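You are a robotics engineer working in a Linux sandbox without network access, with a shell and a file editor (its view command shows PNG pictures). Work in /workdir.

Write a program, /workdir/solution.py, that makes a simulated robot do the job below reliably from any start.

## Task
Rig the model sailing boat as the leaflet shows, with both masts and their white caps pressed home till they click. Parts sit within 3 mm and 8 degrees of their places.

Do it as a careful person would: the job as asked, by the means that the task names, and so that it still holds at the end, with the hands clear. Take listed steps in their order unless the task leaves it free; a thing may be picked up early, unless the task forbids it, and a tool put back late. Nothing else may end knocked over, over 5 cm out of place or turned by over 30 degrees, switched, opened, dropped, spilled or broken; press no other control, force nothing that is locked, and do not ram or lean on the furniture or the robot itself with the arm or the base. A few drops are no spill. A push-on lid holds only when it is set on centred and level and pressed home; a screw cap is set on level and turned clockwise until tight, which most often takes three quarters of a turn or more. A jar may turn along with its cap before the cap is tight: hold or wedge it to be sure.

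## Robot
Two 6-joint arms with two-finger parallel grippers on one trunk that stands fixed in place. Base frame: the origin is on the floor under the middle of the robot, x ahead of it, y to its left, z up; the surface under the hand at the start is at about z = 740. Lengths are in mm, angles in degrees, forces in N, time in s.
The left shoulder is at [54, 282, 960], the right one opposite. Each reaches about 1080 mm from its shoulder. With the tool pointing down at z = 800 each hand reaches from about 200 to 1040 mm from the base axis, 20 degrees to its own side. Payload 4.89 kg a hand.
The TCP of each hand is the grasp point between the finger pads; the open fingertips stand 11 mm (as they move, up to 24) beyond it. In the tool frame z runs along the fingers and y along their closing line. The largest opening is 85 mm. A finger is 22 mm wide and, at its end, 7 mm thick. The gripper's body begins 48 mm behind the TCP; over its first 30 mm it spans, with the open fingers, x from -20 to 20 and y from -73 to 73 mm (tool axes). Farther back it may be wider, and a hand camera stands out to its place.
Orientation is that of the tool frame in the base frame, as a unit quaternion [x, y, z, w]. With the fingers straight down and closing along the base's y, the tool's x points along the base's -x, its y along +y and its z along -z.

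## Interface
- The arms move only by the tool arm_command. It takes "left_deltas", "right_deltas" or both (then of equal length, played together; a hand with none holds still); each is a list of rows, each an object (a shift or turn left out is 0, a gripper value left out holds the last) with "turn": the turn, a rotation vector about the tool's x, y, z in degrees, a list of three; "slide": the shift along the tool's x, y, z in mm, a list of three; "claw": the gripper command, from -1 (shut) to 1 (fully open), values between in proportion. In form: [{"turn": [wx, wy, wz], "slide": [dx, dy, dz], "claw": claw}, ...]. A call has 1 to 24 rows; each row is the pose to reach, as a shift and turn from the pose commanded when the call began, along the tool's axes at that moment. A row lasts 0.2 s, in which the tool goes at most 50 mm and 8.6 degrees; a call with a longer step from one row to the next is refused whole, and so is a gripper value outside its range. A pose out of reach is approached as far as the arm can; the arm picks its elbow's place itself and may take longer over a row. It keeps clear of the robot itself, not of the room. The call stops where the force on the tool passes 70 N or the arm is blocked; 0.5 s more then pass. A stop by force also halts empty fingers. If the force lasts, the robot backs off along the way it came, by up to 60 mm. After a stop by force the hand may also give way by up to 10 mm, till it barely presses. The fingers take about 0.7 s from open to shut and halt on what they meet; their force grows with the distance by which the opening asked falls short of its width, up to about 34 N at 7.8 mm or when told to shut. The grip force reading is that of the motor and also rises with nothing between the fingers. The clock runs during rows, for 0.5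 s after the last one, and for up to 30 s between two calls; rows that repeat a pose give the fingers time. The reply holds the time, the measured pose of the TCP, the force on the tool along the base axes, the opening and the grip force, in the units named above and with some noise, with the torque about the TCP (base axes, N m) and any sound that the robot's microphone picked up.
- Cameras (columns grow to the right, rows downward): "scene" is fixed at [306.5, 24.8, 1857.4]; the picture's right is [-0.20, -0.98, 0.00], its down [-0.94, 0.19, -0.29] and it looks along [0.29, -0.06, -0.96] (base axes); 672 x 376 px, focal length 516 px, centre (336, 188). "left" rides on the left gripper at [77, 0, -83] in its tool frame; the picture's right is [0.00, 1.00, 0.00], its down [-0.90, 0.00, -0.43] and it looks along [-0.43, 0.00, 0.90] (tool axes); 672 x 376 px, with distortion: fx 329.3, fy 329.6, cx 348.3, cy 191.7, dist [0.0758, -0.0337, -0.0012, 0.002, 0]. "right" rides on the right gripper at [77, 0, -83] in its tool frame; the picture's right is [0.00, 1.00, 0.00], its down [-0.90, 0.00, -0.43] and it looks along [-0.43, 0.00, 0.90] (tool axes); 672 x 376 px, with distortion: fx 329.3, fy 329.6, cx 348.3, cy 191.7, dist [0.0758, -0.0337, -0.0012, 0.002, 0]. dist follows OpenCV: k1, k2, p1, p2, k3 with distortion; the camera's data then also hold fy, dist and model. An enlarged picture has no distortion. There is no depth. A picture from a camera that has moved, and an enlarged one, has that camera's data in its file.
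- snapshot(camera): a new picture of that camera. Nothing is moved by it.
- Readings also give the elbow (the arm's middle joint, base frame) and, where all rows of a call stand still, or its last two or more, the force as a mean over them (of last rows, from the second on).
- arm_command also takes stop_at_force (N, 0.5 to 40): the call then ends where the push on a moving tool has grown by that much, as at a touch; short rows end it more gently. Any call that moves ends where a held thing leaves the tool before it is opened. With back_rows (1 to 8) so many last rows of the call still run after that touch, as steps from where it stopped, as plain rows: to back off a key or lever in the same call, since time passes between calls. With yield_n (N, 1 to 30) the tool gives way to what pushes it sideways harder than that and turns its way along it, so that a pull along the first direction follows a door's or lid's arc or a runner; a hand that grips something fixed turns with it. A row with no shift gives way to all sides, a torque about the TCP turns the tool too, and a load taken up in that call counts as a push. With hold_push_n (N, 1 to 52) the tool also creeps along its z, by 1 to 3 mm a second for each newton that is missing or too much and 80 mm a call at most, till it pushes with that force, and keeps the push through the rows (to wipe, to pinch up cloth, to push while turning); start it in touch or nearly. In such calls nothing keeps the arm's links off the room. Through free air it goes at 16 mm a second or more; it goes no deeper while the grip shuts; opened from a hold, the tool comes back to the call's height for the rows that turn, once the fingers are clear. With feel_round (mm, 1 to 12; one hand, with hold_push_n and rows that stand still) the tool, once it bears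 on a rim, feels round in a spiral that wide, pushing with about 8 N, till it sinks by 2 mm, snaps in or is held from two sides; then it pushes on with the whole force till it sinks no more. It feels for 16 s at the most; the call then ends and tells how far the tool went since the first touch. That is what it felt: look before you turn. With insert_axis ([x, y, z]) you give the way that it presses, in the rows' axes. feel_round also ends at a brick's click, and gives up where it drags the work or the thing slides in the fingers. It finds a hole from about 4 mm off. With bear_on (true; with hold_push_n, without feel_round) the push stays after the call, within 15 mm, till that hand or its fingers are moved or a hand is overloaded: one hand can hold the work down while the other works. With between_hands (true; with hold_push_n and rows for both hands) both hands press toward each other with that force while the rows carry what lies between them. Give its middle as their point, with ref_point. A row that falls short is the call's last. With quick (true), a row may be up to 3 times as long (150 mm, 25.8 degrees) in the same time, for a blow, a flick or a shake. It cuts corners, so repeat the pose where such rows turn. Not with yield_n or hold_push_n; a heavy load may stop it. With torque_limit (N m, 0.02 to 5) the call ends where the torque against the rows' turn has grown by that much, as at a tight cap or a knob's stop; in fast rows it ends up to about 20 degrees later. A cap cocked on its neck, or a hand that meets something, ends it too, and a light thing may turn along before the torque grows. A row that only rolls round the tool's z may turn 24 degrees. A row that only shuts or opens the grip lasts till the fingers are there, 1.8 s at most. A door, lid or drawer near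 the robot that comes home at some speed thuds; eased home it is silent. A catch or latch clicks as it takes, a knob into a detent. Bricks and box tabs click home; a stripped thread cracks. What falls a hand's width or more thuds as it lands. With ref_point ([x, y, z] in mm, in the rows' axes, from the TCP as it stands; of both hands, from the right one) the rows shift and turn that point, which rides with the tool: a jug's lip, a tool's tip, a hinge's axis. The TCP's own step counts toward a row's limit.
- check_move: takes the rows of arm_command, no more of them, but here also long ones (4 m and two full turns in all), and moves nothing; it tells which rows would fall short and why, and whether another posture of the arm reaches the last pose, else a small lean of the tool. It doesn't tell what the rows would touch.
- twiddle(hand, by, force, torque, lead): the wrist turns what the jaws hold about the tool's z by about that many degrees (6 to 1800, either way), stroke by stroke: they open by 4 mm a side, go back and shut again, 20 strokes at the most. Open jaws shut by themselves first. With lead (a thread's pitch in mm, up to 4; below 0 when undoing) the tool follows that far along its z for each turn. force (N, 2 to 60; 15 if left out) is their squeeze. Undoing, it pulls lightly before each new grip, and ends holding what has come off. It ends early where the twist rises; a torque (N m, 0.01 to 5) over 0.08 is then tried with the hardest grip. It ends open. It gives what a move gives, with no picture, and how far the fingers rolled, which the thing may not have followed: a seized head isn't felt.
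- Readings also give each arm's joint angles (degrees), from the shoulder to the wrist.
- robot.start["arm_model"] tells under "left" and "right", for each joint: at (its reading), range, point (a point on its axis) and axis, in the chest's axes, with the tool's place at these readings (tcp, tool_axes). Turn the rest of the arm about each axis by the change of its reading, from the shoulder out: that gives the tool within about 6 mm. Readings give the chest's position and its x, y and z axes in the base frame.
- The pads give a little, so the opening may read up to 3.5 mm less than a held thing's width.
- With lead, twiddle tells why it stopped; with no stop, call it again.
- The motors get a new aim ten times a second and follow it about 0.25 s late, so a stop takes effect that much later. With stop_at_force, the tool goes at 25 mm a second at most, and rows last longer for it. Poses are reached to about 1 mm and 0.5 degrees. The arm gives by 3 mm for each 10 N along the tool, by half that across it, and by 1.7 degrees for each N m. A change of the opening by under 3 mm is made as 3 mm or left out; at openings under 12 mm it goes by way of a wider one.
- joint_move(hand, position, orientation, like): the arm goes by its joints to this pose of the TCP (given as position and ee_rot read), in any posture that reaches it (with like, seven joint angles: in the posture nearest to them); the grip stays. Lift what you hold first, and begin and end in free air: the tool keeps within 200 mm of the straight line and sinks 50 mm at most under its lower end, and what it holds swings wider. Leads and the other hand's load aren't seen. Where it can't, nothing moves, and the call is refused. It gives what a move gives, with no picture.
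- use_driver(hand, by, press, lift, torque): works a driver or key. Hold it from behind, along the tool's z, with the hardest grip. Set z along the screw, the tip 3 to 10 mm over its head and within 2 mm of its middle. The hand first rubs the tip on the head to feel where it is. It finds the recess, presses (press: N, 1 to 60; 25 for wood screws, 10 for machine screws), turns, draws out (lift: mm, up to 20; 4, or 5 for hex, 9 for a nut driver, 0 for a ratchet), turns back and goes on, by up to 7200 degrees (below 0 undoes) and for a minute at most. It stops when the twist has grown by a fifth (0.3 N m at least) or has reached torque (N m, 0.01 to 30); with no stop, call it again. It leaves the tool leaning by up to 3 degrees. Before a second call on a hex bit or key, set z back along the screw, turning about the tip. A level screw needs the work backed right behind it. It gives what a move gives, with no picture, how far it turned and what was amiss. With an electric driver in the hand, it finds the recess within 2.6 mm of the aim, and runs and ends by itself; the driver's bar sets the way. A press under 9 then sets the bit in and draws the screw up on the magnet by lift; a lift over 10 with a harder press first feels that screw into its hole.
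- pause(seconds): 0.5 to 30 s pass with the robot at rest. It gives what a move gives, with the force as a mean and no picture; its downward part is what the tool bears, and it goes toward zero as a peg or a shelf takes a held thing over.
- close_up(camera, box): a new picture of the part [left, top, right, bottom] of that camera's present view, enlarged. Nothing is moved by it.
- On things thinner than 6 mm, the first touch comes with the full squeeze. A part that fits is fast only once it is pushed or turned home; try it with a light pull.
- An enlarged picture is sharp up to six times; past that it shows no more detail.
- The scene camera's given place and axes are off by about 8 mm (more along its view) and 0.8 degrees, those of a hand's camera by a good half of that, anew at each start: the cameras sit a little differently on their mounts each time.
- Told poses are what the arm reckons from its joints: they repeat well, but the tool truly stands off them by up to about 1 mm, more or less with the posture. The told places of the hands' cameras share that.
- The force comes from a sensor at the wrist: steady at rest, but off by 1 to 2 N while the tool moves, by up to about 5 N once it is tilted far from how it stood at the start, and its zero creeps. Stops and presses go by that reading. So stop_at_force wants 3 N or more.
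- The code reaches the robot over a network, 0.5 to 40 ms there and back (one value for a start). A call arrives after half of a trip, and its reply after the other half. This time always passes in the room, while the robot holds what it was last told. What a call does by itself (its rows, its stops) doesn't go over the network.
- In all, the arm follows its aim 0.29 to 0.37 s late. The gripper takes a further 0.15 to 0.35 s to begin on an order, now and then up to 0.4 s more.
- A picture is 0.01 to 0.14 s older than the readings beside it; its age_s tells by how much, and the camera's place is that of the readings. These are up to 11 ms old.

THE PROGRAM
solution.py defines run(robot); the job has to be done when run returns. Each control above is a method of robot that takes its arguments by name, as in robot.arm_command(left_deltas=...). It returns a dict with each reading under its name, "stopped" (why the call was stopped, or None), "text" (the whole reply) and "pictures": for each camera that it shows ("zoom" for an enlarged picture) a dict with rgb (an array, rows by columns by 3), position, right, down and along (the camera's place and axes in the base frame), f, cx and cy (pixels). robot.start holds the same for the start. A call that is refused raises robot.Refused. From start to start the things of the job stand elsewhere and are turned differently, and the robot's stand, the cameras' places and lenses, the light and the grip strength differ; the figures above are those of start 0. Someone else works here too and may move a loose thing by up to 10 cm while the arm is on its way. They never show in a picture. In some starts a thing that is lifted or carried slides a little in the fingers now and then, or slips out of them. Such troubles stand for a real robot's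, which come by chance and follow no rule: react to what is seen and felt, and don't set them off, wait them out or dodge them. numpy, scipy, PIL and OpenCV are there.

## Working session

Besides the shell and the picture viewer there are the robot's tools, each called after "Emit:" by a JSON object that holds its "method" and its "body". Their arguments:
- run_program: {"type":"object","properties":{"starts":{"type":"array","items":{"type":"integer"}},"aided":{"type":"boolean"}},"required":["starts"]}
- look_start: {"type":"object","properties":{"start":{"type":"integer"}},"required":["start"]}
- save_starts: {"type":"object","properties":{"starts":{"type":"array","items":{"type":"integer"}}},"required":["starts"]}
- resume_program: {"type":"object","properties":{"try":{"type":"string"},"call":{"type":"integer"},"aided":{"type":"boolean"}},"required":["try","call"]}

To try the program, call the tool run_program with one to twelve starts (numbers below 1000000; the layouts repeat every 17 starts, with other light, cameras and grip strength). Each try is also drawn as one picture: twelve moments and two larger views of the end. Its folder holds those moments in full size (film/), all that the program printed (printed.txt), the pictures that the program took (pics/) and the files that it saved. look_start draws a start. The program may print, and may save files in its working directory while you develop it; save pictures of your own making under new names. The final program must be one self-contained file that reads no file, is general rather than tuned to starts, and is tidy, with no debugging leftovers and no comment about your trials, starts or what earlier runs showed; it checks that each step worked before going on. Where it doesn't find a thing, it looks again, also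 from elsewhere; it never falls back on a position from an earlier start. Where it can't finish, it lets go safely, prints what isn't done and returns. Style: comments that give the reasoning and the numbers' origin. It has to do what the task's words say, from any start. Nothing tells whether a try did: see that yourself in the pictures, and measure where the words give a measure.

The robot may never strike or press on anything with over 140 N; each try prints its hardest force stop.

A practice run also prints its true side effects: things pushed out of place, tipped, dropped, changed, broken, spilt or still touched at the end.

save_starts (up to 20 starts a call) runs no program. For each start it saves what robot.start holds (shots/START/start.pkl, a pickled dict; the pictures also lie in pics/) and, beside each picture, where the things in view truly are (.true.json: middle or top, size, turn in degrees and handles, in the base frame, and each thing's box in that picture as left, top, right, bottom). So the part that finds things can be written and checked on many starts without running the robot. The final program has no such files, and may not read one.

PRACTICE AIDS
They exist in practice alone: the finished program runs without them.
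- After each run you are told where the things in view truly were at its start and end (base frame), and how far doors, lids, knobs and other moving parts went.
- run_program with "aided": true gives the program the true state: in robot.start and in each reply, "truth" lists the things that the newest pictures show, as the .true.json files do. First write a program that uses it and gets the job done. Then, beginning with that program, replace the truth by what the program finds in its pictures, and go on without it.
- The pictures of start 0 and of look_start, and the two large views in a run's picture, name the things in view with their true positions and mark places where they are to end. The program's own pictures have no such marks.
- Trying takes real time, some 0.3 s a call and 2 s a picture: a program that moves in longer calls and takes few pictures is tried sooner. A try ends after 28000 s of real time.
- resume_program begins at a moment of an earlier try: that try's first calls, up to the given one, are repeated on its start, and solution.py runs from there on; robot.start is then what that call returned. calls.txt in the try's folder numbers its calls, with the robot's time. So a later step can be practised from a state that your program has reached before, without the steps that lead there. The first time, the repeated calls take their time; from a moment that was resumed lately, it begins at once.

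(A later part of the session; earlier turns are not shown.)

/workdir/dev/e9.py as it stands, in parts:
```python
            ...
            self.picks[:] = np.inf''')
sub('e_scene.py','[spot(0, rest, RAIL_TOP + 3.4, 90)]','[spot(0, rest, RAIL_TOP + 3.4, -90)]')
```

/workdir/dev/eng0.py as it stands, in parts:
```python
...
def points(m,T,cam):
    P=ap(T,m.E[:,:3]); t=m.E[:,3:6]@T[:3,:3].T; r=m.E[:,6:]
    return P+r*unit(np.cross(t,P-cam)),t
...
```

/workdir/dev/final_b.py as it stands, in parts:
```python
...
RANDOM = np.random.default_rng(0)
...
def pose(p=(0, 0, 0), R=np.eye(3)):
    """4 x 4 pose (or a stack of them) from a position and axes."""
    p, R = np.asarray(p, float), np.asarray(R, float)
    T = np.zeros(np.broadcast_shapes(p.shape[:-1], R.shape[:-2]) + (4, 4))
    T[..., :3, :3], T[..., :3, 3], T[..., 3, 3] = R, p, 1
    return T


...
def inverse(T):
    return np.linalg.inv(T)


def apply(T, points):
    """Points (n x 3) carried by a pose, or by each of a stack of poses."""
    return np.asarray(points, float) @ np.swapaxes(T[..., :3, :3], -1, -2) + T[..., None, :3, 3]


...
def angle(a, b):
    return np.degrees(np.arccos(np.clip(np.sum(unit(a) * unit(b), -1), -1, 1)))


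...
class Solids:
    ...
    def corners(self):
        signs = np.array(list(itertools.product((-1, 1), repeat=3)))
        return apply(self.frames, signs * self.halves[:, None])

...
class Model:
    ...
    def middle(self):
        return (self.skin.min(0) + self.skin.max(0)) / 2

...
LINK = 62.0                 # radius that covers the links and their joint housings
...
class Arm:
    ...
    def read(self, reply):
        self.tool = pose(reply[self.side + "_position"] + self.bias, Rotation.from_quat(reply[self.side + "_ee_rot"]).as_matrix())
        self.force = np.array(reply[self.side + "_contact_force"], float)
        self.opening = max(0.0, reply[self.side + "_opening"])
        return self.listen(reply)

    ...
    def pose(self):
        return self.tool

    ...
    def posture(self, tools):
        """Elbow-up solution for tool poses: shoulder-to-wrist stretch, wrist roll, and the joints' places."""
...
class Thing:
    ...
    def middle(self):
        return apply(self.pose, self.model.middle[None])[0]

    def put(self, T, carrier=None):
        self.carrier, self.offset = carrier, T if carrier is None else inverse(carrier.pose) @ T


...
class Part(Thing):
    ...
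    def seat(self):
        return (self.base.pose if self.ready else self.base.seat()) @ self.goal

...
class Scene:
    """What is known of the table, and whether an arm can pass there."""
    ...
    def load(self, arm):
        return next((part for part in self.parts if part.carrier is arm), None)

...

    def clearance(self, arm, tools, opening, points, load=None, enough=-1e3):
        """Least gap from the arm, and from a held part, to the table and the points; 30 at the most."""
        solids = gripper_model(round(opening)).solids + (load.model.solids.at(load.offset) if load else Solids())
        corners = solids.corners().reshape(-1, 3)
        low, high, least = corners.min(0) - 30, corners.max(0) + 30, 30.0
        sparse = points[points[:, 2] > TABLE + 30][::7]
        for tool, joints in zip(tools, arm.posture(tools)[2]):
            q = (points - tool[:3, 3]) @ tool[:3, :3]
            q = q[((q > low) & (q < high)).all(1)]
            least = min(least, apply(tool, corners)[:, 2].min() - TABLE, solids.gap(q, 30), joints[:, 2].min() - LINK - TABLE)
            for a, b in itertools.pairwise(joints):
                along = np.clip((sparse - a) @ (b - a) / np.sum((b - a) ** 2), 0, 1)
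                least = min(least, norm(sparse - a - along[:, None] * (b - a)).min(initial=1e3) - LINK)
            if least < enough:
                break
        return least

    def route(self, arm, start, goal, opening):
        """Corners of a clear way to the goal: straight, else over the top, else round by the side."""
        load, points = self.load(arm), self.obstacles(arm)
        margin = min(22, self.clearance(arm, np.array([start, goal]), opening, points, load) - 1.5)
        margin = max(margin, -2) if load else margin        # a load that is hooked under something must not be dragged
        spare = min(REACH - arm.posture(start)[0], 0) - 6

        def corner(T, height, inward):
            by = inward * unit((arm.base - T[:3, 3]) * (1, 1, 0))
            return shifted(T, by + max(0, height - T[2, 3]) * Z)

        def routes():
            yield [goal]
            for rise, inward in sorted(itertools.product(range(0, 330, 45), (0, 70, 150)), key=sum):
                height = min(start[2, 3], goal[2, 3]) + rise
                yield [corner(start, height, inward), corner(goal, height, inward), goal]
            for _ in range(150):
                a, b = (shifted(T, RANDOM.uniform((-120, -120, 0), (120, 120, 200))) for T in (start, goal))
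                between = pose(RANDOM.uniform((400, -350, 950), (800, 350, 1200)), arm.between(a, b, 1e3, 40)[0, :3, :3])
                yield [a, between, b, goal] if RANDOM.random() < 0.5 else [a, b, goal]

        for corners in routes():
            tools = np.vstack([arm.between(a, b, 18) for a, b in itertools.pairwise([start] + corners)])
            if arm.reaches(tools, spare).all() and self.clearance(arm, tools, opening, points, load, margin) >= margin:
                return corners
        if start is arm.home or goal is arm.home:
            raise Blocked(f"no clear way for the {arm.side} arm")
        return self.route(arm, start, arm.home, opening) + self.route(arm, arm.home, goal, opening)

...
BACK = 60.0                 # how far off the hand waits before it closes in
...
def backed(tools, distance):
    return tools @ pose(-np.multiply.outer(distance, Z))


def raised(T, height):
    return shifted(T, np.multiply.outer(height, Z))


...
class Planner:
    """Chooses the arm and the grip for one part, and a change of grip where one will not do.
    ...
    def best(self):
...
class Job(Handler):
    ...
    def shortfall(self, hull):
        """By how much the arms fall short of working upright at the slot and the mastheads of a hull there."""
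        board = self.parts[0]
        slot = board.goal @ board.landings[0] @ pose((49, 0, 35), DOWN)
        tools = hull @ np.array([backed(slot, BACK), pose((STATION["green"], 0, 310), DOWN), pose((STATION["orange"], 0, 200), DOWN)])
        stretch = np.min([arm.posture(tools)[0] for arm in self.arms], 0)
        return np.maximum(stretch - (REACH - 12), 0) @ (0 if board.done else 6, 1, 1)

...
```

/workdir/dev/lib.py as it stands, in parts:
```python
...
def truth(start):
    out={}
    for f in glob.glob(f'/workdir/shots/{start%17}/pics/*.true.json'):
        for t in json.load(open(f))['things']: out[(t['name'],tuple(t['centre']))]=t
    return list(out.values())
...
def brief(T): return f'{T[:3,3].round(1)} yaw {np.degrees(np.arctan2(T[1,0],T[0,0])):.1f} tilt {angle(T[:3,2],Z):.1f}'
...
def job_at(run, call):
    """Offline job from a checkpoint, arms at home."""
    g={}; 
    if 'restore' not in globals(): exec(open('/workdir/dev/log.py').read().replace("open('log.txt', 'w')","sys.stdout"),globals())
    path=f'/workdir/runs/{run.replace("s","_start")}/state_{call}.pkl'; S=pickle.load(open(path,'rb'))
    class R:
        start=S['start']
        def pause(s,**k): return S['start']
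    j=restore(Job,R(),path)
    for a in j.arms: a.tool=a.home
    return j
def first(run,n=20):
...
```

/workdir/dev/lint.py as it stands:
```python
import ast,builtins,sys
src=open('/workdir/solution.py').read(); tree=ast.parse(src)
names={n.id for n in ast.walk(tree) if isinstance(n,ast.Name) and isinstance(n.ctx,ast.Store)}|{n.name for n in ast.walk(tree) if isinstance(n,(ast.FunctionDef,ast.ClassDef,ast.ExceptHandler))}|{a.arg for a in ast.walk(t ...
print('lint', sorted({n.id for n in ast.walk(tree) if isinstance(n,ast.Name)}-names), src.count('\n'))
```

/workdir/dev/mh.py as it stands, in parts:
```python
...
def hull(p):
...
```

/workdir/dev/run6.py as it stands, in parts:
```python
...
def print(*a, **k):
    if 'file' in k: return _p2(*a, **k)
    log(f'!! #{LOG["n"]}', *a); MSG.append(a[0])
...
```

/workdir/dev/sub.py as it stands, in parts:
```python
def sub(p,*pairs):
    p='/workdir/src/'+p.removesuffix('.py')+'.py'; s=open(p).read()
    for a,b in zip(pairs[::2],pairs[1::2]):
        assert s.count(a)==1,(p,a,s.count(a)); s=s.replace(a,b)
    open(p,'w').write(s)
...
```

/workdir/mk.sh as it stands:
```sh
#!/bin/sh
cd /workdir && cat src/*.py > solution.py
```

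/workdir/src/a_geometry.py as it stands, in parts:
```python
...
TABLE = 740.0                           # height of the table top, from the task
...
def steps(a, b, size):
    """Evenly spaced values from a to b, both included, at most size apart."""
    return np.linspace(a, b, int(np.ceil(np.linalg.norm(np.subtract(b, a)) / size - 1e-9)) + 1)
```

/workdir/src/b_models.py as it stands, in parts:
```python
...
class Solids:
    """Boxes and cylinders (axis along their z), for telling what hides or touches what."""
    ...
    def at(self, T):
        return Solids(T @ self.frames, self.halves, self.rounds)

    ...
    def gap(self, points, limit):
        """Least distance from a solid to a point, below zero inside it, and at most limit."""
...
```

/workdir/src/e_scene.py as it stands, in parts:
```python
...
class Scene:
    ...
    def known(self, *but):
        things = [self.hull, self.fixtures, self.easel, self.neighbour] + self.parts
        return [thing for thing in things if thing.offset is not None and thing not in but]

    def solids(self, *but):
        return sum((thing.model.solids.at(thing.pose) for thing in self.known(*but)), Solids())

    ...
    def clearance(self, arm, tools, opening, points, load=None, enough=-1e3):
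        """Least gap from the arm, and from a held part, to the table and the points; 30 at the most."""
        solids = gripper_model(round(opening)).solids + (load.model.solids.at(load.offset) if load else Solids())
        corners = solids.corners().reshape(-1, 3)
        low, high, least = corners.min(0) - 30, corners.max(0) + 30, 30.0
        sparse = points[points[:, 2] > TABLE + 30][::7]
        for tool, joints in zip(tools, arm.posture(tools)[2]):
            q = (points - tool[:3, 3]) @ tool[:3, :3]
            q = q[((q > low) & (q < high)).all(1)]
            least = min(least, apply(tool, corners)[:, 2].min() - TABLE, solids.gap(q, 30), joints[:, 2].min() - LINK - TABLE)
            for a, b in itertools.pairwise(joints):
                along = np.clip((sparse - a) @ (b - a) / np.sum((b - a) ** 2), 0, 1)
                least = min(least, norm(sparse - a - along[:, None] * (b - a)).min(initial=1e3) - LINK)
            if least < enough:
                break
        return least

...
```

```bash
cd /workdir; cat src/i_job.py
```

```text
# ---------------------------------------------------------------------------- the job

TRIES = 16          # steps for each part: one is the rule, a change of grip or a push home takes another


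class Job(Handler):
    """Works through the leaflet, checks each step and mends what went wrong."""

    def find_hull(self):
        """Look where the hull was and round there; failing that, all over the table."""
        last, self.hull.doubtful = self.hull.pose, True
        for attempt in range(2):
            views = self.survey() if attempt else self.look_round(last[:3, 3])
            span = np.array([-150, 150]) * (1 + attempt)
            starts = [last, self.find_standing(self.hull, views, last[0, 3] + span, last[1, 3] + span).pose]
            fits = []
            for T in starts:
                self.hull.put(T)        # with all that sits on it
                fits.append(refine(self.hull.model, T, views, self.solids(self.hull), (3, 3, 1, 0.2, 0.2, 1)))
            self.hull.put(last)
            fit = max(fits, key=lambda fit: fit.support)
            if fit.support > SURE - 0.15:
                self.hull.put(fit.pose)
                self.hull.doubtful = False
                return
        raise Trouble("the hull was not found")

    def shortfall(self, hull):
        """By how much the arms fall short of working upright at the slot and the mastheads of a hull there."""
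        board = self.parts[0]
        slot = board.goal @ board.landings[0] @ pose((49, 0, 35), DOWN)
        tools = hull @ np.array([backed(slot, BACK), pose((STATION["green"], 0, 310), DOWN), pose((STATION["orange"], 0, 200), DOWN)])
        stretch = np.min([arm.posture(tools)[0] for arm in self.arms], 0)
        return np.maximum(stretch - (REACH - 12), 0) @ (0 if board.done else 6, 1, 1)

    def slide_hull(self, off=None):
        """Slide the hull well into the arms' reach, and off a part that it hems in; False if that would gain little.

        Kegs and caps that stand in its way are put aside first.
        """
        hull = self.hull
        small = [part for part in self.known(off) if part.model.radius < SMALL and part.carrier is None]
        riders = [part for part in self.parts if part.carrier is not None]
        fixed = cKDTree(self.skin(hull, off, *small, *riders)[:, :2])
        whole, stand = (apply(hull.pose, np.unique(np.round(points / 5) * (5, 5, 0), axis=0))
                        for points in (hull.model.skin, hull.model.skin[hull.model.skin[:, 2] < STAND]))

        def swept(shift, points=whole):
            return (points + steps(0 * Z, shift, 15)[:, None]).reshape(-1, 3)

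        def apart(part, points):
            return norm(points[:, :2] - part.middle[:2]).min()

        def gap(shift):
            return fixed.query(swept(shift)[:, :2], distance_upper_bound=20)[0].min()

        def cost(shift):
            crowding = 0 if off is None else 4 * max(55 - apart(off, whole + shift), 0)
            return self.shortfall(shifted(hull.pose, shift)) + norm(shift) / 8 + crowding

        def extra(i):
            if gap(shifts[i]) < least_gap or off and apart(off, swept(shifts[i], stand)) < apart(off, stand) - 2:
                return np.inf
            return 10 * sum(apart(part, swept(shifts[i])) < 38 for part in small)

        shifts, least_gap = patch(range(-150, 41, 5), range(-200, 201, 10), [0]), min(12, gap(0 * Z) - 1)
        least, (i,) = next(ranked(np.array([cost(shift) for shift in shifts]), extra), (np.inf, [0]))
        if least > cost(0 * Z) - 25:
            return False
        for part in small:
            if part.doubtful or apart(part, swept(shifts[i])) < 38:
                self.find(part)
            if apart(part, swept(shifts[i])) < 38:
                self.carry_out(part, Planner(self, part).aside(swept(shifts[i])))
                self.find(part)
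        self.drag_hull(shifts[i])
        return True

    def drag_hull(self, shift):
        """Slide the hull over the table by its gunwale, held near the middle; it takes some 6 N."""
        walls = [(x, side * half_beam(x), GUNWALE - 6) for x in (-82, -50, -18, 14, 47, 92) for side in (1, -1)]
        grips = list(grips_at(walls, (Y, -Y), 8, (6,)))
        tools, points = self.hull.pose @ np.array([grip.tool for grip in grips]), self.skin()
        levers = abs(np.cross(apply(self.hull.pose, [grip.point for grip in grips]) - self.hull.middle, unit(shift))[:, 2])
        costs = np.array([strain(arm, tools, RISE) + strain(arm, shifted(tools, shift), RISE) + levers / 2 for arm in self.arms])
        for _, (a, g) in ranked(costs, lambda a, g: room(self, self.arms[a], tools[g], 22, points, RISE)):
            arm = self.arms[a]
            self.give_way(arm)
            self.travel(arm, backed(tools[g], BACK), 22)
            wall = apply(self.hull.pose, [grips[g].point])
            if not self.agree([self.shoot(arm, wall, 70)], [self.hull], wall[0])[0]:
                raise Trouble("the hull is not where it was")
            if arm.glide(self.hull.pose @ grips[g].tool, step=3, stop_at_force=6)["stopped"]:
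                raise Trouble("the fingers met something on their way to the gunwale")
            arm.set_fingers(0)
            start = arm.tool[:3, 3]
            arm.glide(shifted(arm.tool, shift), step=4, stop_at_force=25)
            self.hull.put(shifted(self.hull.pose, (arm.tool[:3, 3] - start) * (1, 1, 0)))
            arm.set_fingers(22)
            arm.move(backed(arm.tool, BACK), step=12)
            return self.find_hull()
        raise Trouble("the hull is out of reach")

    def carry_out(self, part, plan):
        """Follow a plan; if the part went to its seat, returns the arms that look at it."""
        if not part.held:
            self.grasp(part, plan.first)
            self.lift(part)
        if plan.second:
            self.hand_over(part, plan.stage, plan.second)
        elif plan.stage is not None:
            self.put_down(part, plan.stage)
        landing = (plan.second or plan.first).landing
        return None if landing is None else self.place(part, landing)

    def loose_round(self, part, place):
        """The other parts near a place that could be lifted off, the last in the leaflet first."""
        return [other for other in self.known(part)[::-1] if other in self.parts and norm(other.middle - place) < 250
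                and not other.clicked and not any(rider.base is other and rider.done for rider in self.parts)]

    def sort_out(self, parts):
        """Find parts that may have been knocked about, each regardless of where the later ones were."""
        lying = [part for part in parts if part.carrier is None and part.pose is not None]
        low = {part: part.pose for part in lying if apply(part.pose, part.model.marks)[:, 2].max() < TABLE + 70}
        for part in low:
            part.offset, part.doubtful = None, True
        for part, T in low.items():
            part.put(T)
            with contextlib.suppress(Trouble):
                self.find(part)

    def find_again(self, part):
        """Look for a part that is not where it was.  It may have knocked others, and lie where they were."""
        try:
            self.find(part)
        except Trouble:
            part.tries += 1         # searching the whole table is slow, so it counts double
            self.sort_out(sorted(self.parts, key=lambda other: other is part))
            return self.find(part) if part.doubtful else None
        skin = cKDTree(apply(part.pose, part.model.skin))
        self.sort_out([other for other in self.loose_round(part, part.middle)
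                       if skin.query(apply(other.pose, other.model.skin))[0].min() < 40])

    def clear_seat(self, part):
        """Put aside the stray part that lies nearest to a seat that is blocked."""
        seat = cKDTree(apply(part.seat(), part.model.skin))
        gaps = {other: seat.query(apply(other.pose, other.model.skin))[0].min()
                for other in self.loose_round(part, part.seat()[:3, 3]) if not other.done}
        if min(gaps.values(), default=np.inf) > BACK:
            raise Trouble(f"the {part.name}'s place is out of reach")
        stray = min(gaps, key=gaps.get)
        self.put_by(part)
        self.find(stray)
        self.carry_out(stray, Planner(self, stray).aside())

    def fetch_out(self, part):
        """Get at a part that is hemmed in: by a tight grip, with loose parts moved first, or by sliding the hull off it."""
        loose = [other for other in self.loose_round(part, part.middle) if not Planner(self, other).pinned]
        hold, in_the_way = Planner(self, part, loose).squeeze_in(loose)
        on_the_table = apply(part.pose, part.model.marks)[:, 2].min() < TABLE + PLATE_TOP + 3
        # For what lies beside the boat, unrigging is the last resort.
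        awkward = hold is None or part.misses or any(other.done for other in in_the_way)
        if awkward and on_the_table and self.slide_hull(off=part):
            return self.find(part)
        if hold is None:
            part.misses += 1        # it may be a look-alike
            raise Trouble(f"no way was found to grip the {part.name}")
        for other in in_the_way:
            self.find(other)
            self.carry_out(other, Planner(self, other).aside(part.middle + 70 * COMPASS))
        self.grasp(part, hold, TIGHT)
        self.lift(part, crawl=True)

    def inspect(self, part, views):
        """Note where a part is that was just seated; it gets a closer look unless the pictures show it so."""
        part.doubtful = True
        if not self.agree(views, part.bases(), part.seat()[:3, 3])[0]:
            self.find_hull()
        else:
            fit = polish(part.model, part.nearest_seat(), views, self.solids(part), (1.5, 1.5, 1.5, 3, 3, 3))
            if fit.support > SURE + 0.05 and fit.seen > 25 and tinted(part.model, fit.pose, views, self.solids(part)):
                part.note(fit.pose)
        if part.clicked and (part.doubtful or not part.sits()):
            part.note(part.seat())      # only a part that is home clicks
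        elif part.doubtful or not part.sits():
            self.find(part)

    def still_sits(self, part):
        """Look at a part that was seated.  Taking it out again can do harm, so that needs plain evidence."""
        views, supports, seated = [], [], part.offset
        for _ in range(2):
            views.append(self.look(apply(part.pose, part.model.marks), [part], [unit(view.eye - part.middle) for view in views]))
            self.agree(views[-1:], part.bases(), part.seat()[:3, 3])
            fit = polish(part.model, part.pose, views[-1:], self.solids(part), (1, 1, 0.5, 1.5, 1.5, 1.5))
            if fit.seen > 25:
                supports.append(fit.support * tinted(part.model, fit.pose, views[-1:], self.solids(part)))
                if supports[-1] > SURE - 0.05:
                    return True
        if supports:
            with contextlib.suppress(Trouble):
                self.find(part)
            if not part.sits(2) or part.doubtful and max(supports) < SURE - 0.25:
                return False
        part.offset, part.carrier, part.doubtful = seated, part.base, False
        return True

    def get_clear(self):
        """After a trouble: note a part that has slipped away, and draw the hands back, an empty one first."""
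        for arm in sorted(self.arms, key=lambda arm: self.load(arm) is not None):
            arm.read(self.robot.pause(seconds=0.5))
            part = self.load(arm)
            if part and arm.opening < part.grip.width - 4.5:
                part.put(shifted(part.pose, (TABLE + 10 - part.middle[2]) * Z))
                part.doubtful, part = True, None
            if self.clearance(arm, arm.tool[None], arm.opening, self.obstacles(arm), part) < 20:
                arm.glide(raised(arm.tool, part.entry + RISE) if part else backed(arm.tool, BACK), step=4, stop_at_force=20)

    def recover(self, part):
        """Get the hands clear, and see again where things are: what has dropped may have knocked others."""
        self.get_clear()
        for other in self.parts:
            if other.held:
                other.setbacks += 1
                other.failures[tuple(other.grip.point)] += 1
                self.travel(other.carrier, other.carrier.home)
        part.doubtful = not part.held
        self.audit(part.bases()[1:] if part.held else self.parts)

    def is_fast(self, part):
        """What has clicked stays, and a mast holds its thwart down."""
        return any(other.clicked and (other is part or other.base is part) for other in self.parts)

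    def advance(self, part):
        """One step toward the part's seat, from whatever state it is in."""
        if part.doubtful and not part.held:
            self.find_again(part)
        watchers = None
        if not part.held and not part.sits() and part.perched():
            watchers = self.shove(part)
        elif part.held or not (part.sits() or part.started()):
            if part is self.parts[0] and not part.held:
                self.slide_hull()
            try:
                plan = Planner(self, part).best()
            except HemmedIn:
                return self.fetch_out(part)
            except Blocked:
                return self.clear_seat(part)
            watchers = self.carry_out(part, plan)
        elif not part.sits() or part.clicked != part.clicks:
            watchers = self.push_home(part)
        if watchers:
            self.inspect(part, [self.shoot(arm, apply(part.seat(), part.model.marks), 25) for arm in watchers])
        part.done = part.sits() and part.clicked == part.clicks

    def put_by(self, part):
        """Lay a held part on the table, to free the hand."""
        self.get_clear()
        if part.held:
            self.carry_out(part, Planner(self, part).aside())

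    def audit(self, parts):
        """See where the hull is, and that those of the parts that only lie in place still do."""
        self.find_hull()
        for part in parts:
            if part.done and not self.is_fast(part):
                part.done = self.still_sits(part)

    def park(self):
        self.get_clear()
        for arm in self.arms:
            self.give_way(arm)

    def attempt(self, step, *args, times=3):
        """Carry out a step, telling of its troubles, the numerics' included; False if it keeps failing."""
        for _ in range(times):
            try:
                step(*args)
                return True
            except (Trouble, self.robot.Refused, ValueError, cv2.error) as trouble:
                print(f"{step.__name__}: {trouble}")
        return False

    def next_part(self):
        """The first part in the leaflet that is still to do and can be done; the hands are freed of any other."""
        part = next((part for part in self.parts if not part.done and part.ready and part.tries < TRIES), None)
        part = None if self.hull.doubtful else part         # nothing is safe to do round a hull that is lost
        for other in self.parts:
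            if other.held and other is not part and not self.attempt(self.put_by, other):
                return None
        return part

    def work(self):
        if not self.attempt(self.take_stock):
            return
        for _ in range(3):
            while part := self.next_part():
                part.tries += 1
                if not self.attempt(self.advance, part, times=1):
                    self.attempt(self.recover, part)
            self.attempt(self.audit, self.parts)
            if not self.next_part():
                break
        self.attempt(self.park)


def run(robot):
    job = Job(robot)
    job.work()
    left = [part.name for part in job.parts if not part.done]
    print("Not done: " + ", ".join(left) if left else "The boat is rigged.")
```

```bash
cd /workdir; cat dev/t.py; cat > dev/e.py <<'EOF'
from sub import *
sub('e_scene.py',
"""        sparse = points[points[:, 2] > TABLE + 30][::7]
""",
"""        sparse = points[points[:, 2] > TABLE + 30][::7]
        # That is too few points on the leaflets, which stand as high as the wrist goes; their solids serve instead.
        leaflets = sum((thing.model.solids.at(thing.pose) for thing in self.known(self.hull, self.fixtures, *self.parts)), Solids())
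""",
"""            if least < enough:
""",
"""                least = min(least, leaflets.gap(steps(a, b, 20), LINK + 30) - LINK)
            if least < enough:
""")
EOF
cat dev/sub.py; sed -n 1,35p src/b_models.py; grep -n "def steps" -A6 src/a_geometry.py
```

```text
from off import *
with contextlib.redirect_stdout(io.StringIO()): j=job_at('037s88',int([l for l in open('/workdir/runs/037_start88/log.txt') if l.startswith('== stock')][0].split('call ')[1].split()[0]))
a=j.arms[0]; tool=pose([790.6, 429.7, 797.3],Rotation.from_quat([0.752, -0.646, -0.1, -0.085]).as_matrix())
nb=apply(j.neighbour.pose,j.neighbour.model.skin); print(nb.min(0),nb.max(0),len(nb))
for b in (30,0,-30):
    T=backed(tool,b); J=a.posture(T)[2]; print(J[2:].round().tolist(), j.clearance(a,T[None],28,nb), 'dense', min(norm(nb[:,None]-steps(p,q,5)).min() for p,q in itertools.pairwise(J))-LINK)
print(a.posture(tool)[2][:3].round())
# scene pictures
fs=sorted(glob.glob('/workdir/runs/048_start122/pics/*scene.png')); print(fs)
ims=[]
for f in (fs[0],fs[-1]):
    d=pic(f); im=cv2.resize(d['rgb'][:,:,::-1],None,fx=4,fy=4,interpolation=cv2.INTER_CUBIC); C=told_camera(d)
    def pr(P):
        q=(np.atleast_2d(P)-C[:3,3])@C[:3,:3]; return (q[:,:2]/q[:,2:]*d['f']+(d['cx'],d['cy']))*4
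    for u in pr(nb[(nb[:,2]>1018)|((nb[:,2]<742)&(nb[:,1]<532))]): cv2.circle(im,tuple(u.astype(int)),2,(255,0,255),-1)
    for u in pr(a.posture(tool)[2]): cv2.circle(im,tuple(u.astype(int)),6,(0,0,255),-1)
    ims.append(im[-640:,-900:])
show(ims,2,0.7)
def sub(p,*pairs):
    p='/workdir/src/'+p.removesuffix('.py')+'.py'; s=open(p).read()
    for a,b in zip(pairs[::2],pairs[1::2]):
        assert s.count(a)==1,(p,a,s.count(a)); s=s.replace(a,b)
    open(p,'w').write(s)
def cut(p,a,b,new):
    p='/workdir/src/'+p.removesuffix('.py')+'.py'; s=open(p).read(); i=s.index(a); j=len(s) if b is None else s.index(b,i); open(p,'w').write(s[:i]+new+s[j:])


# ---------------------------------------------------------------------------- models
# All sizes below were measured in enlarged hand-camera pictures of the kit and the gripper.

class Solids:
    """Boxes and cylinders (axis along their z), for telling what hides or touches what."""

    def __init__(self, frames=(), halves=(), rounds=()):
        self.frames = np.array(frames, float).reshape(-1, 4, 4)
        self.halves = np.array(halves, float).reshape(-1, 3)
        self.rounds = np.array(rounds, bool)

    def __add__(self, other):
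        return Solids(np.concatenate([self.frames, other.frames]),
                      np.concatenate([self.halves, other.halves]),
                      np.concatenate([self.rounds, other.rounds]))

    def __getitem__(self, keep):
        return Solids(self.frames[keep], self.halves[keep], self.rounds[keep])

    def at(self, T):
        return Solids(T @ self.frames, self.halves, self.rounds)

    def grown(self, by):
        return Solids(self.frames, self.halves + by, self.rounds)

    def local(self, points):
        return (points[None] - self.frames[:, None, :3, 3]) @ self.frames[:, :3, :3]

    def corners(self):
        signs = np.array(list(itertools.product((-1, 1), repeat=3)))
        return apply(self.frames, signs * self.halves[:, None])

    def gap(self, points, limit):
119:def steps(a, b, size):
120-    """Evenly spaced values from a to b, both included, at most size apart."""
121-    return np.linspace(a, b, int(np.ceil(np.linalg.norm(np.subtract(b, a)) / size - 1e-9)) + 1)
```

```bash
cd /workdir; cat > dev/e.py <<'EOF'
from sub import *
sub('e_scene.py',
"""        low, high, least = corners.min(0) - 30, corners.max(0) + 30, 30.0
        sparse = points[points[:, 2] > TABLE + 30][::7]
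        for tool, joints in zip(tools, arm.posture(tools)[2]):
""",
"""        low, high = corners.min(0) - 30, corners.max(0) + 30
        sparse, postures = points[points[:, 2] > TABLE + 30][::7], arm.posture(tools)[2]
        # The leaflets stand as high as the wrist goes and have few points, so the links are checked against their solids.
        axes = np.linspace(postures[:, :-1], postures[:, 1:], 20).reshape(-1, 3)
        least = self.solids(self.hull, self.fixtures, *self.parts).gap(axes, LINK + 30) - LINK
        for tool, joints in zip(tools, postures):
""")
EOF
cd dev; python3 e.py; cd ..; cat dev/off.py; grep -n "def save" -A28 dev/log.py; grep -n "^==" runs/037_start88/log.txt | head -30
```

```text
from lib import *
def pic(f):
    d=json.load(open(f[:-4]+'.json')); d['rgb']=cv2.imread(f)[:,:,::-1].copy(); return d
def zooms(run): return sorted(glob.glob(f'/workdir/runs/{run}/pics/*zoom.png'),key=lambda f:int(os.path.basename(f).split('_')[0]))
import io, contextlib
def setup(run, like, tag):
    L=[l for l in open(f'/workdir/runs/{like.replace("s","_start")}/log.txt') if l.startswith('== '+tag)][-1]
    with contextlib.redirect_stdout(io.StringIO()): j=job_at(like,int(L.split('call ')[1].split()[0]))
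    fs=zooms(run); arms={s:FakeArm(s) for s in('left','right')}
    def view(k,side):
        d=pic(fs[k]); a=arms[side]; a.tool=told_camera(d)@inverse(CAMERA); a.opening=85; v=View(d,a); v.n=k; return v
    def survey(k): return [view(k+i,'left' if i<10 else 'right') for i in range(20)]
    V=survey(0)
    for s,a in arms.items(): a.gains=white_balance([v for v in V if v.arm is a])
    for s,k in(('right',20),('left',25)): calibrate(arms[s],j.hull.model,j.hull.pose,[view(k+i,s) for i in range(5)])
    pos=np.array([json.load(open(f[:-4]+'.json'))['position'] for f in fs])
    starts=[k for k in range(len(fs)-19) if norm(pos[k]-pos[0])<6 and norm(pos[k+1]-pos[0])<6 and norm(pos[k+19]-pos[19])<6]
    return j,view,survey,starts
71:def save(j, tag):
72-    things = [j.hull, j.fixtures, j.easel, j.neighbour] + j.parts; owners = things + j.arms
73-    pickle.dump(dict(start={k: v for k, v in j.robot.start.items() if k != 'truth'}, err=[a.camera_error for a in j.arms], bias=[a.bias for a in j.arms], gains=[a.gains for a in j.arms], n=LOG['n'],
74-        things=[(t.offset, None if t.carrier is None else owners.index(t.carrier), (getattr(t, 'done', 0), getattr(t, 'clicked', 0), getattr(t, 'doubtful', 0)), tuple(t.grip) if getattr(t, 'grip', None) else None) for t in things]), open(f'state_{LOG["n"]}.pkl', 'wb'))
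75-    log(f'== {tag} call {LOG["n"]} t={LOG["t"]:.0f}')
76-def restore(cls, robot, path):
77-    d = pickle.load(open(path, 'rb')); now = robot.start; robot.start = d['start']; j = cls(robot); LOG['n'] = d['n']
78-    things = [j.hull, j.fixtures, j.easel, j.neighbour] + j.parts; owners = things + j.arms
79-    now = robot.pause(seconds=.5)
80-    for a, e, b in zip(j.arms, d['err'], d.get('bias', np.zeros((2, 3)))): a.camera_error = e; a.bias = b; a.read(now)
81-    for a, g in zip(j.arms, d.get('gains', np.ones((2, 3)))): a.gains = g
82-    for t, (o, c, done, g) in zip(things, d['things']): t.offset, t.carrier, (t.done, t.clicked, t.doubtful), t.grip = o, None if c is None else owners[c], (done + (False,))[:3], g and Grip(*g)
83-    for t in things: t.gripped = t.offset
84-    j.hull.doubtful = False
85-    return j
86-_ss = Job.still_sits
87-def still_sits(s, part):
88-    n = len(LOG['views']); r = _ss(s, part)
89-    if not r or len(LOG['views']) > n + 1: log(f'  audit {part.name} v{n}-{len(LOG["views"]) - 1} {r}', miss(part))
90-    return r
91-Job.still_sits = still_sits
92-_leg = legibility
93-def legibility(*a):
94-    r = _leg(*a); log(f'  ink {r:.3f}'); return r
95-spy(Arm, 'set_fingers', lambda s, r, dt, o: o == 0 and s.opening < 3 and log(f'   shut empty #{LOG["n"]}'))
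35:== stock bias [-0.71 -0.74  0.01] gains [1.   1.08 1.05] [1.   1.07 1.06] call 79 t=176
48:== name board done=True call 122 t=270
59:== aft keg done=True call 148 t=318
69:== forward keg done=True call 172 t=362
79:== orange thwart done=True call 196 t=406
90:== green thwart done=True call 220 t=446
100:== yellow thwart done=True call 245 t=493
110:== pole 1 done=True call 272 t=552
121:== pole 2 done=True call 297 t=606
131:== pole 3 done=True call 322 t=661
141:== pole 4 done=True call 348 t=717
152:== pole 5 done=True call 374 t=772
164:== pole 6 done=True call 400 t=823
174:== steering oar done=True call 425 t=877
188:== mainsail done=True call 456 t=934
204:== foresail done=True call 500 t=1022
210:== recovered call 536 t=1098
221:== mainsail's cap done=False call 564 t=1159
230:== recovered call 607 t=1247
240:== mainsail's cap done=False call 635 t=1301
257:== mainsail's cap done=True call 676 t=1378
272:== foresail's cap done=True call 709 t=1438
```

```bash
cd /workdir/dev; cat > t.py <<'EOF'
from off import *
import re as _re
runs=sys.argv[1:]
first_=True
def gap_of(j,arm,tool):
    P=arm.posture(np.vstack([backed(tool,(0,30,BACK)),raised(tool,(20,40))]))[2]; ax=np.linspace(P[:,:-1],P[:,1:],20).reshape(-1,3)
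    return [round(t.model.solids.at(t.pose).gap(ax,200)-LINK) for t in (j.easel,j.neighbour)]
for run in runs:
    d=f'/workdir/runs/{run.replace("s","_start")}'
    L=[l for l in open(d+'/log.txt') if l.startswith('==')]
    seen=set()
    for l in L:
        call=int(l.split('call ')[1].split()[0])
        with contextlib.redirect_stdout(io.StringIO()): j=job_at(run,call)
        if first_:
            new=Scene.clearance; src=open('/workdir/dev/final_b.py').read(); a=src.index('    def clearance'); b=src.index('    def route'); g={}
            import textwrap; exec(textwrap.dedent(src[a:b]),globals(),g); old=g['clearance']; first_=False
        part=next((p for p in j.parts if not p.done and p.ready),None)
        if part is None or part.offset is None or part.held or part.name in seen or part.name in('pole 2','pole 3','pole 4','pole 5'): continue
        seen.add(part.name)
        if part is j.parts[0] and j.shortfall(j.hull.pose)>25: continue
        out=[]
        for f in (old,new):
            Scene.clearance=f; RANDOM.bit_generator.state=np.random.default_rng(1).bit_generator.state; t=time.time()
            try:
                with contextlib.redirect_stdout(io.StringIO()): p=Planner(j,part).best()
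                h=p.second or p.first
                gs=gap_of(j,p.first.arm,part.pose@p.first.grip.tool)+([] if h.landing is None else gap_of(j,h.arm,part.seat()@h.landing@h.grip.tool))
                out.append(f'{p.cost:.0f} {p.first.arm.side[0]} tilt{angle((part.pose@p.first.grip.tool)[:3,2],-Z):.0f} {"staged" if p.stage is not None else ""} {gs} {time.time()-t:.0f}s')
                if min(gs)>8: break
            except Trouble as e: out.append('FAIL '+str(e))
        if len(out)>1: print(run,int(run.split('s')[1])%17,part.name,part.middle.round(),' -> '.join(out),flush=True)
    print(run,'ok',flush=True)
EOF
(timeout 560 python3 t.py 037s88 037s85 037s86 037s87 037s89 037s90 034s74 034s75 034s76 > /tmp/a.txt 2>&1 &  timeout 560 python3 t.py 037s95 034s79 037s82 034s77 037s80 037s81 037s83 037s84 > /tmp/b.txt 2>&1; wait); cat /tmp/a.txt /tmp/b.txt
```

```text
037s88 ok
037s85 ok
037s86 1 steering oar [931. 335. 782.] 27 l tilt30  [138, -19, 17, 138] 0s -> 68 l tilt41 staged [128, 138, 101, 138] 6s
037s86 1 mainsail's cap [552. 408. 749.] 4 l tilt0  [138, 5, 138, 138] 0s -> 4 l tilt0  [138, 5, 138, 138] 0s
037s86 1 foresail's cap [646. 359. 749.] 54 l tilt29  [133, 46, 0, 138] 7s -> 54 l tilt29  [133, 46, 138, 74] 7s
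037s86 ok
037s87 2 foresail's cap [ 469. -347.  749.] 1 r tilt0  [138, 3, 138, 138] 0s -> 1 r tilt0  [138, 3, 138, 138] 0s
037s87 ok
037s89 ok
037s90 5 steering oar [ 571. -284.  784.] 2 r tilt14  [138, -18, 138, 138] 0s -> 3 l tilt16  [138, 138, 138, 138] 0s
037s90 ok
034s74 ok
034s75 ok
034s76 8 steering oar [ 521. -283.  786.] 2 r tilt13  [138, -14, 138, 138] 0s -> 3 l tilt17  [138, 138, 138, 138] 0s
034s76 8 foresail [ 635. -463.  747.] 70 r tilt45 staged [138, -1, 138, 138] 2s -> 40 r tilt15 staged [138, 1] 3s
034s76 8 foresail's cap [ 751. -370.  750.] 90 r tilt2  [138, -22, 138, 18] 7s -> 37 r tilt17 staged [138, 34] 7s
034s76 ok
037s95 10 foresail's cap [862. 527. 749.] 4 l tilt0  [26, -6, 106, 138] 4s -> 6 l tilt15  [32, 9, 124, 138] 7s
037s95 ok
034s79 11 foresail [1052.  379.  747.] FAIL no way was found to grip the foresail -> FAIL no way was found to grip the foresail
034s79 ok
037s82 14 mainsail [ 860. -495.  748.] 21 r tilt0 staged [138, -10] 2s -> 33 r tilt15 staged [138, 11] 2s
037s82 14 foresail [ 473. -470.  749.] 55 r tilt15 staged [138, -18, 138, 138] 3s -> 73 r tilt22 staged [138, 10, 138, 138] 3s
037s82 ok
034s77 ok
037s80 12 steering oar [ 620. -335.  783.] 3 r tilt13  [138, -12, 138, 138] 0s -> 16 l tilt32  [138, 138, 138, 138] 0s
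037s80 12 foresail [ 839. -452.  759.] 45 r tilt14 staged [138, -14, 138, 138] 5s -> 46 r tilt19 staged [138, 27, 138, 138] 5s
037s80 ok
037s81 13 steering oar [ 570. -335.  783.] 2 r tilt14  [138, -10, 138, 138] 0s -> 4 r tilt3  [138, 33, 138, 138] 0s
037s81 13 foresail [ 763. -463.  748.] 48 r tilt14 staged [138, 3, 138, 138] 6s -> 48 r tilt14 staged [138, 3, 138, 138] 6s
037s81 ok
037s83 ok
037s84 16 steering oar [ 570. -333.  783.] 2 r tilt13  [138, -8, 138, 138] 0s -> 3 r tilt3  [138, 34, 138, 138] 0s
037s84 ok
```

```bash
cd /workdir/dev; cat > t1.py <<'EOF'
from off import *
runs='037s85 037s86 037s87 037s88 037s89 037s90 034s74 034s75 034s76 034s77 037s95 034s79 037s80 037s81 037s82 037s83 037s84'.split()
for run in runs:
    d=f'/workdir/runs/{run.replace("s","_start")}'
    l=[l for l in open(d+'/log.txt') if l.startswith('==')][0]; call=int(l.split('call ')[1].split()[0])
    with contextlib.redirect_stdout(io.StringIO()): j=job_at(run,call)
    lay=int(run.split('s')[1])%17; F=inverse(j.fixtures.pose); out={}
    for t in truth(lay):
        c=apply(F,[t['centre']])[0]
        if c[1]<-560 or 'leaflet' in t['name']: out[t['name'],round(c[1]/200)]=f"{t['name']} {c.round().astype(int).tolist()} {np.round(t['size']).astype(int).tolist()}"
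    print(lay,'easel',apply(F,[j.easel.pose[:3,3]])[0].round(), 'nb',apply(F,[j.neighbour.pose[:3,3]])[0].round(),'; '.join(out.values())[:700])
EOF
python3 t1.py; grep -n "SHEET_X\b.*=\|TABLE_X.*=\|OAR_SOCKET.*=" ../src/*.py; grep -n "neighbour" ../src/*.py
```

```text
0 easel [ 0. 18. -0.] nb [-0.  0.  0.] 
1 easel [ 0. 41.  0.] nb [0. 0. 0.] 
2 easel [ 0.  9. -0.] nb [ 0.  0. -0.] 
3 easel [ -0. -18.  -0.] nb [ 0.  0. -0.] 
4 easel [0. 9. 0.] nb [0. 0. 0.] 
5 easel [0. 9. 0.] nb [ 0. -0.  0.] 
6 easel [0. 9. 0.] nb [0. 0. 0.] 
7 easel [0. 9. 0.] nb [ 0.  0. -0.] 
8 easel [ 0. 18.  0.] nb [0. 0. 0.] 
9 easel [ 0. 47. -0.] nb [-0.  0. -0.] 
10 easel [ 0. 44.  0.] nb [0. 0. 0.] 
11 easel [ 0. 15.  0.] nb [0. 0. 0.] 
12 easel [ 0. 12.  0.] nb [ 0. -0.  0.] 
13 easel [ 0. 30.  0.] nb [0. 0. 0.] 
14 easel [ 0. 33. -0.] nb [ 0.  0. -0.] 
15 easel [-0. 80.  0.] nb [-0.  0.  0.] 
16 easel [ 0. 18. -0.] nb [ 0.  0. -0.] 
../src/b_models.py:257:OAR_SOCKET = (-245, -410)
../src/b_models.py:260:SHEET_X = 77.0                          # the leaflet's lower edge
../src/b_models.py:261:TABLE_X, TABLE_Y = (-560, 300), (-588, 620)
../src/e_scene.py:173:                      rests=[spot(*OAR_SOCKET, SOCKET_TOP, -90)], landings=[inverse(sag)]))
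../src/b_models.py:292:def neighbour_model():
../src/e_scene.py:198:        self.easel, self.neighbour = Thing("easel", easel_model()), Thing("next table", neighbour_model())
../src/e_scene.py:202:        things = [self.hull, self.fixtures, self.easel, self.neighbour] + self.parts
../src/f_looking.py:117:        around = self.solids(thing, self.easel, self.neighbour, *riders, *light) + sheet
../src/f_looking.py:309:        self.neighbour.put(self.fixtures.pose)
```

```bash
cd /workdir; ls runs/047_start122 runs/047_start122/film runs/048_start122 | head -50; ls shots | tr '\n' ' '; python3 - <<'EOF'
import json,glob
for f in glob.glob('/workdir/shots/3/pics/*.true.json'):
    print(f,[t['name'] for t in json.load(open(f))['things']])
EOF
```

```text
runs/047_start122:
calls.txt
film
film.png
pics
printed.txt
solution.py

runs/047_start122/film:
00_0s.png
01_37s.png
02_91s.png
03_173s.png
04_252s.png
05_362s.png
06_510s.png
07_703s.png
08_968s.png
09_1136s.png
10_1328s.png
11_1527s.png

runs/048_start122:
calls.txt
film
film.png
pics
printed.txt
solution.py
0 1 10 11 12 13 14 15 16 2 3 4 5 6 7 8 9 /workdir/shots/3/pics/000_scene.true.json ['model boat hull', 'hiking pole', 'hiking pole', 'hiking pole', 'hiking pole', 'hiking pole', 'hiking pole', 'thwart', 'thwart', 'thwart', 'water keg', 'water keg', 'name board', 'steering oar', 'mainsail', 'foresail']
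/workdir/shots/3/pics/000_right.true.json ['model boat hull', 'hiking pole', 'hiking pole', 'hiking pole', 'hiking pole', 'hiking pole', 'hiking pole', 'thwart', 'thwart', 'thwart', 'water keg', 'water keg', 'name board', 'steering oar', 'mainsail', 'foresail']
/workdir/shots/3/pics/000_left.true.json ['model boat hull', 'hiking pole', 'hiking pole', 'hiking pole', 'hiking pole', 'hiking pole', 'hiking pole', 'thwart', 'thwart', 'thwart', 'water keg', 'water keg', 'name board', 'steering oar', 'mainsail', 'foresail']
```

View /tmp/m.png

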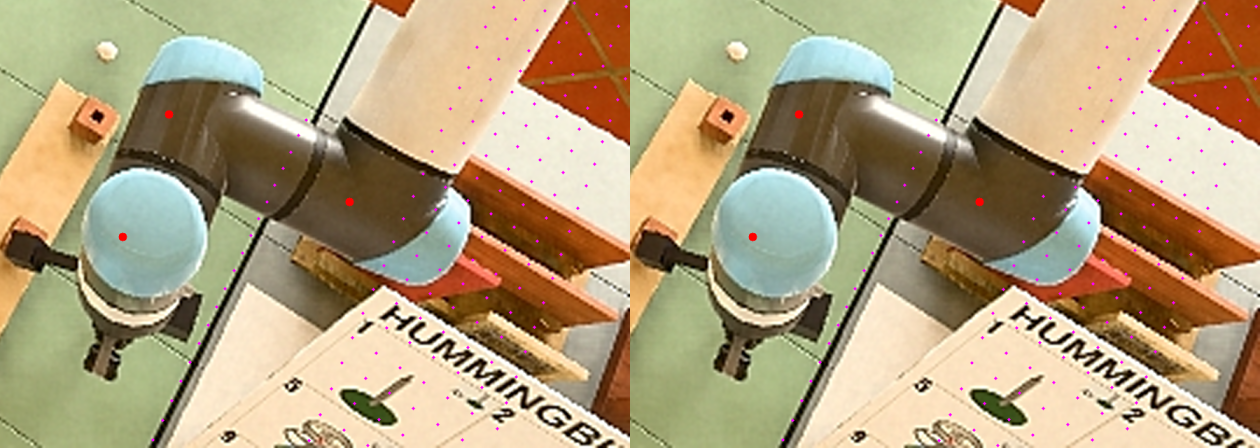

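```bash
cd /workdir/dev; cat > t1.py <<'EOF'
from off import *
def gap_of(j,arm,tool):
    P=arm.posture(np.vstack([backed(tool,(0,30,BACK)),raised(tool,(20,40))]))[2]; ax=np.linspace(P[:,:-1],P[:,1:],20).reshape(-1,3)
    return [round(t.model.solids.at(t.pose).gap(ax,200)-LINK) for t in (j.easel,j.neighbour)]
def tell(j,part):
    t=time.time()
    try:
        with contextlib.redirect_stdout(io.StringIO()): p=Planner(j,part).best()
        tool=part.pose@p.first.grip.tool
        r=j.route(p.first.arm,p.first.arm.home,backed(tool,BACK),30)
        print(part.name,part.middle.round(),f'{p.cost:.0f} {p.first.arm.side} tilt{angle(tool[:3,2],-Z):.0f}',p.stage is not None,gap_of(j,p.first.arm,tool),len(r),f'{time.time()-t:.0f}s')
    except Trouble as e: print(part.name,part.middle.round(),'FAIL',e)
with contextlib.redirect_stdout(io.StringIO()): j=job_at('037s88',500)
for p in j.parts[-2:]: print(p.name,brief(p.pose))
part=j.parts[-2]
for d in ((0,0),(0,20),(0,45),(30,30),(-60,40)):
    part.put(pose((790+d[0],439+d[1],740))); tell(j,part)
print(Solids().gap(np.zeros((3,3)),92))
L=[l for l in open('/workdir/runs/034_start79/log.txt') if l.startswith('==') or l.startswith(' plan') or l.startswith('!!')]
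print(''.join(L[-14:]))
EOF
python3 t1.py
```

```text
mainsail's cap [790.8 438.7 739.1] yaw -10.8 tilt 0.0
foresail's cap [553.4 314.8 740. ] yaw -147.7 tilt 0.0
mainsail's cap [790. 439. 749.] 62 left tilt30 True [138, 23] 3 6s
mainsail's cap [790. 459. 749.] 62 left tilt30 True [138, 6] 3 6s
mainsail's cap [790. 484. 749.] 68 left tilt60 False [85, 60] 3 5s
mainsail's cap [820. 469. 749.] 69 left tilt60 False [97, 75] 3 5s
mainsail's cap [730. 479. 749.] 68 left tilt60 False [67, 15] 3 5s
92.0
 plan steering oar cost 53 6s left pt [-50.    0.   10.7] w8 c12 tilt 30 stage [ 491.1  -92.5 1117.3] yaw -125.2 tilt 6.2 right pt [ 0.  0. 24.] w16 c0 tilt 15
== steering oar done=True call 474 t=951
 plan mainsail cost 0 0s left pt [  0.   0. 152.] w12 c0 tilt 2  left pt [  0.   0. 152.] w12 c0 tilt 0
== mainsail done=True call 511 t=1007
== foresail done=False call 518 t=1031
 plan foresail cost 105 1s left pt [  0.    0.  122.5] w12 c2 tilt 15 stage [ 498.  -412.9  766.4] yaw -171.3 tilt 37.7 
== foresail done=False call 526 t=1054
 plan foresail cost 46 2s right pt [0.  0.  5.5] w15 c0 tilt 0 stage [ 549.8 -120.1 1049.4] yaw 3.9 tilt 53.8 left pt [  0.    0.  122.5] w12 c0 tilt 0
== foresail done=True call 575 t=1150
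 plan mainsail's cap cost 1 3s left pt [0. 0. 8.] w18 c0 tilt 0  left pt [0. 0. 8.] w18 c0 tilt 0
== mainsail's cap done=True call 603 t=1203
 plan foresail's cap cost 1 0s left pt [0. 0. 8.] w18 c0 tilt 0  left pt [0. 0. 8.] w18 c0 tilt 0
== foresail's cap done=True call 630 t=1251
!! #667 The boat is rigged.
```

```bash
cd /workdir; ./mk.sh; python3 dev/lint.py; diff dev/final_b.py solution.py; cp solution.py dev/final_c.py; md5sum solution.py
```

```text
lint [] 2579
1341,1343c1341,1346
<         low, high, least = corners.min(0) - 30, corners.max(0) + 30, 30.0
<         sparse = points[points[:, 2] > TABLE + 30][::7]
<         for tool, joints in zip(tools, arm.posture(tools)[2]):
---
>         low, high = corners.min(0) - 30, corners.max(0) + 30
>         sparse, postures = points[points[:, 2] > TABLE + 30][::7], arm.posture(tools)[2]
>         # The leaflets stand as high as the wrist goes and have few points, so the links are checked against their solids.
>         axes = np.linspace(postures[:, :-1], postures[:, 1:], 20).reshape(-1, 3)
>         least = self.solids(self.hull, self.fixtures, *self.parts).gap(axes, LINK + 30) - LINK
>         for tool, joints in zip(tools, postures):
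a0e130b8cd0c2128a418af8b225f97c9  solution.py
```

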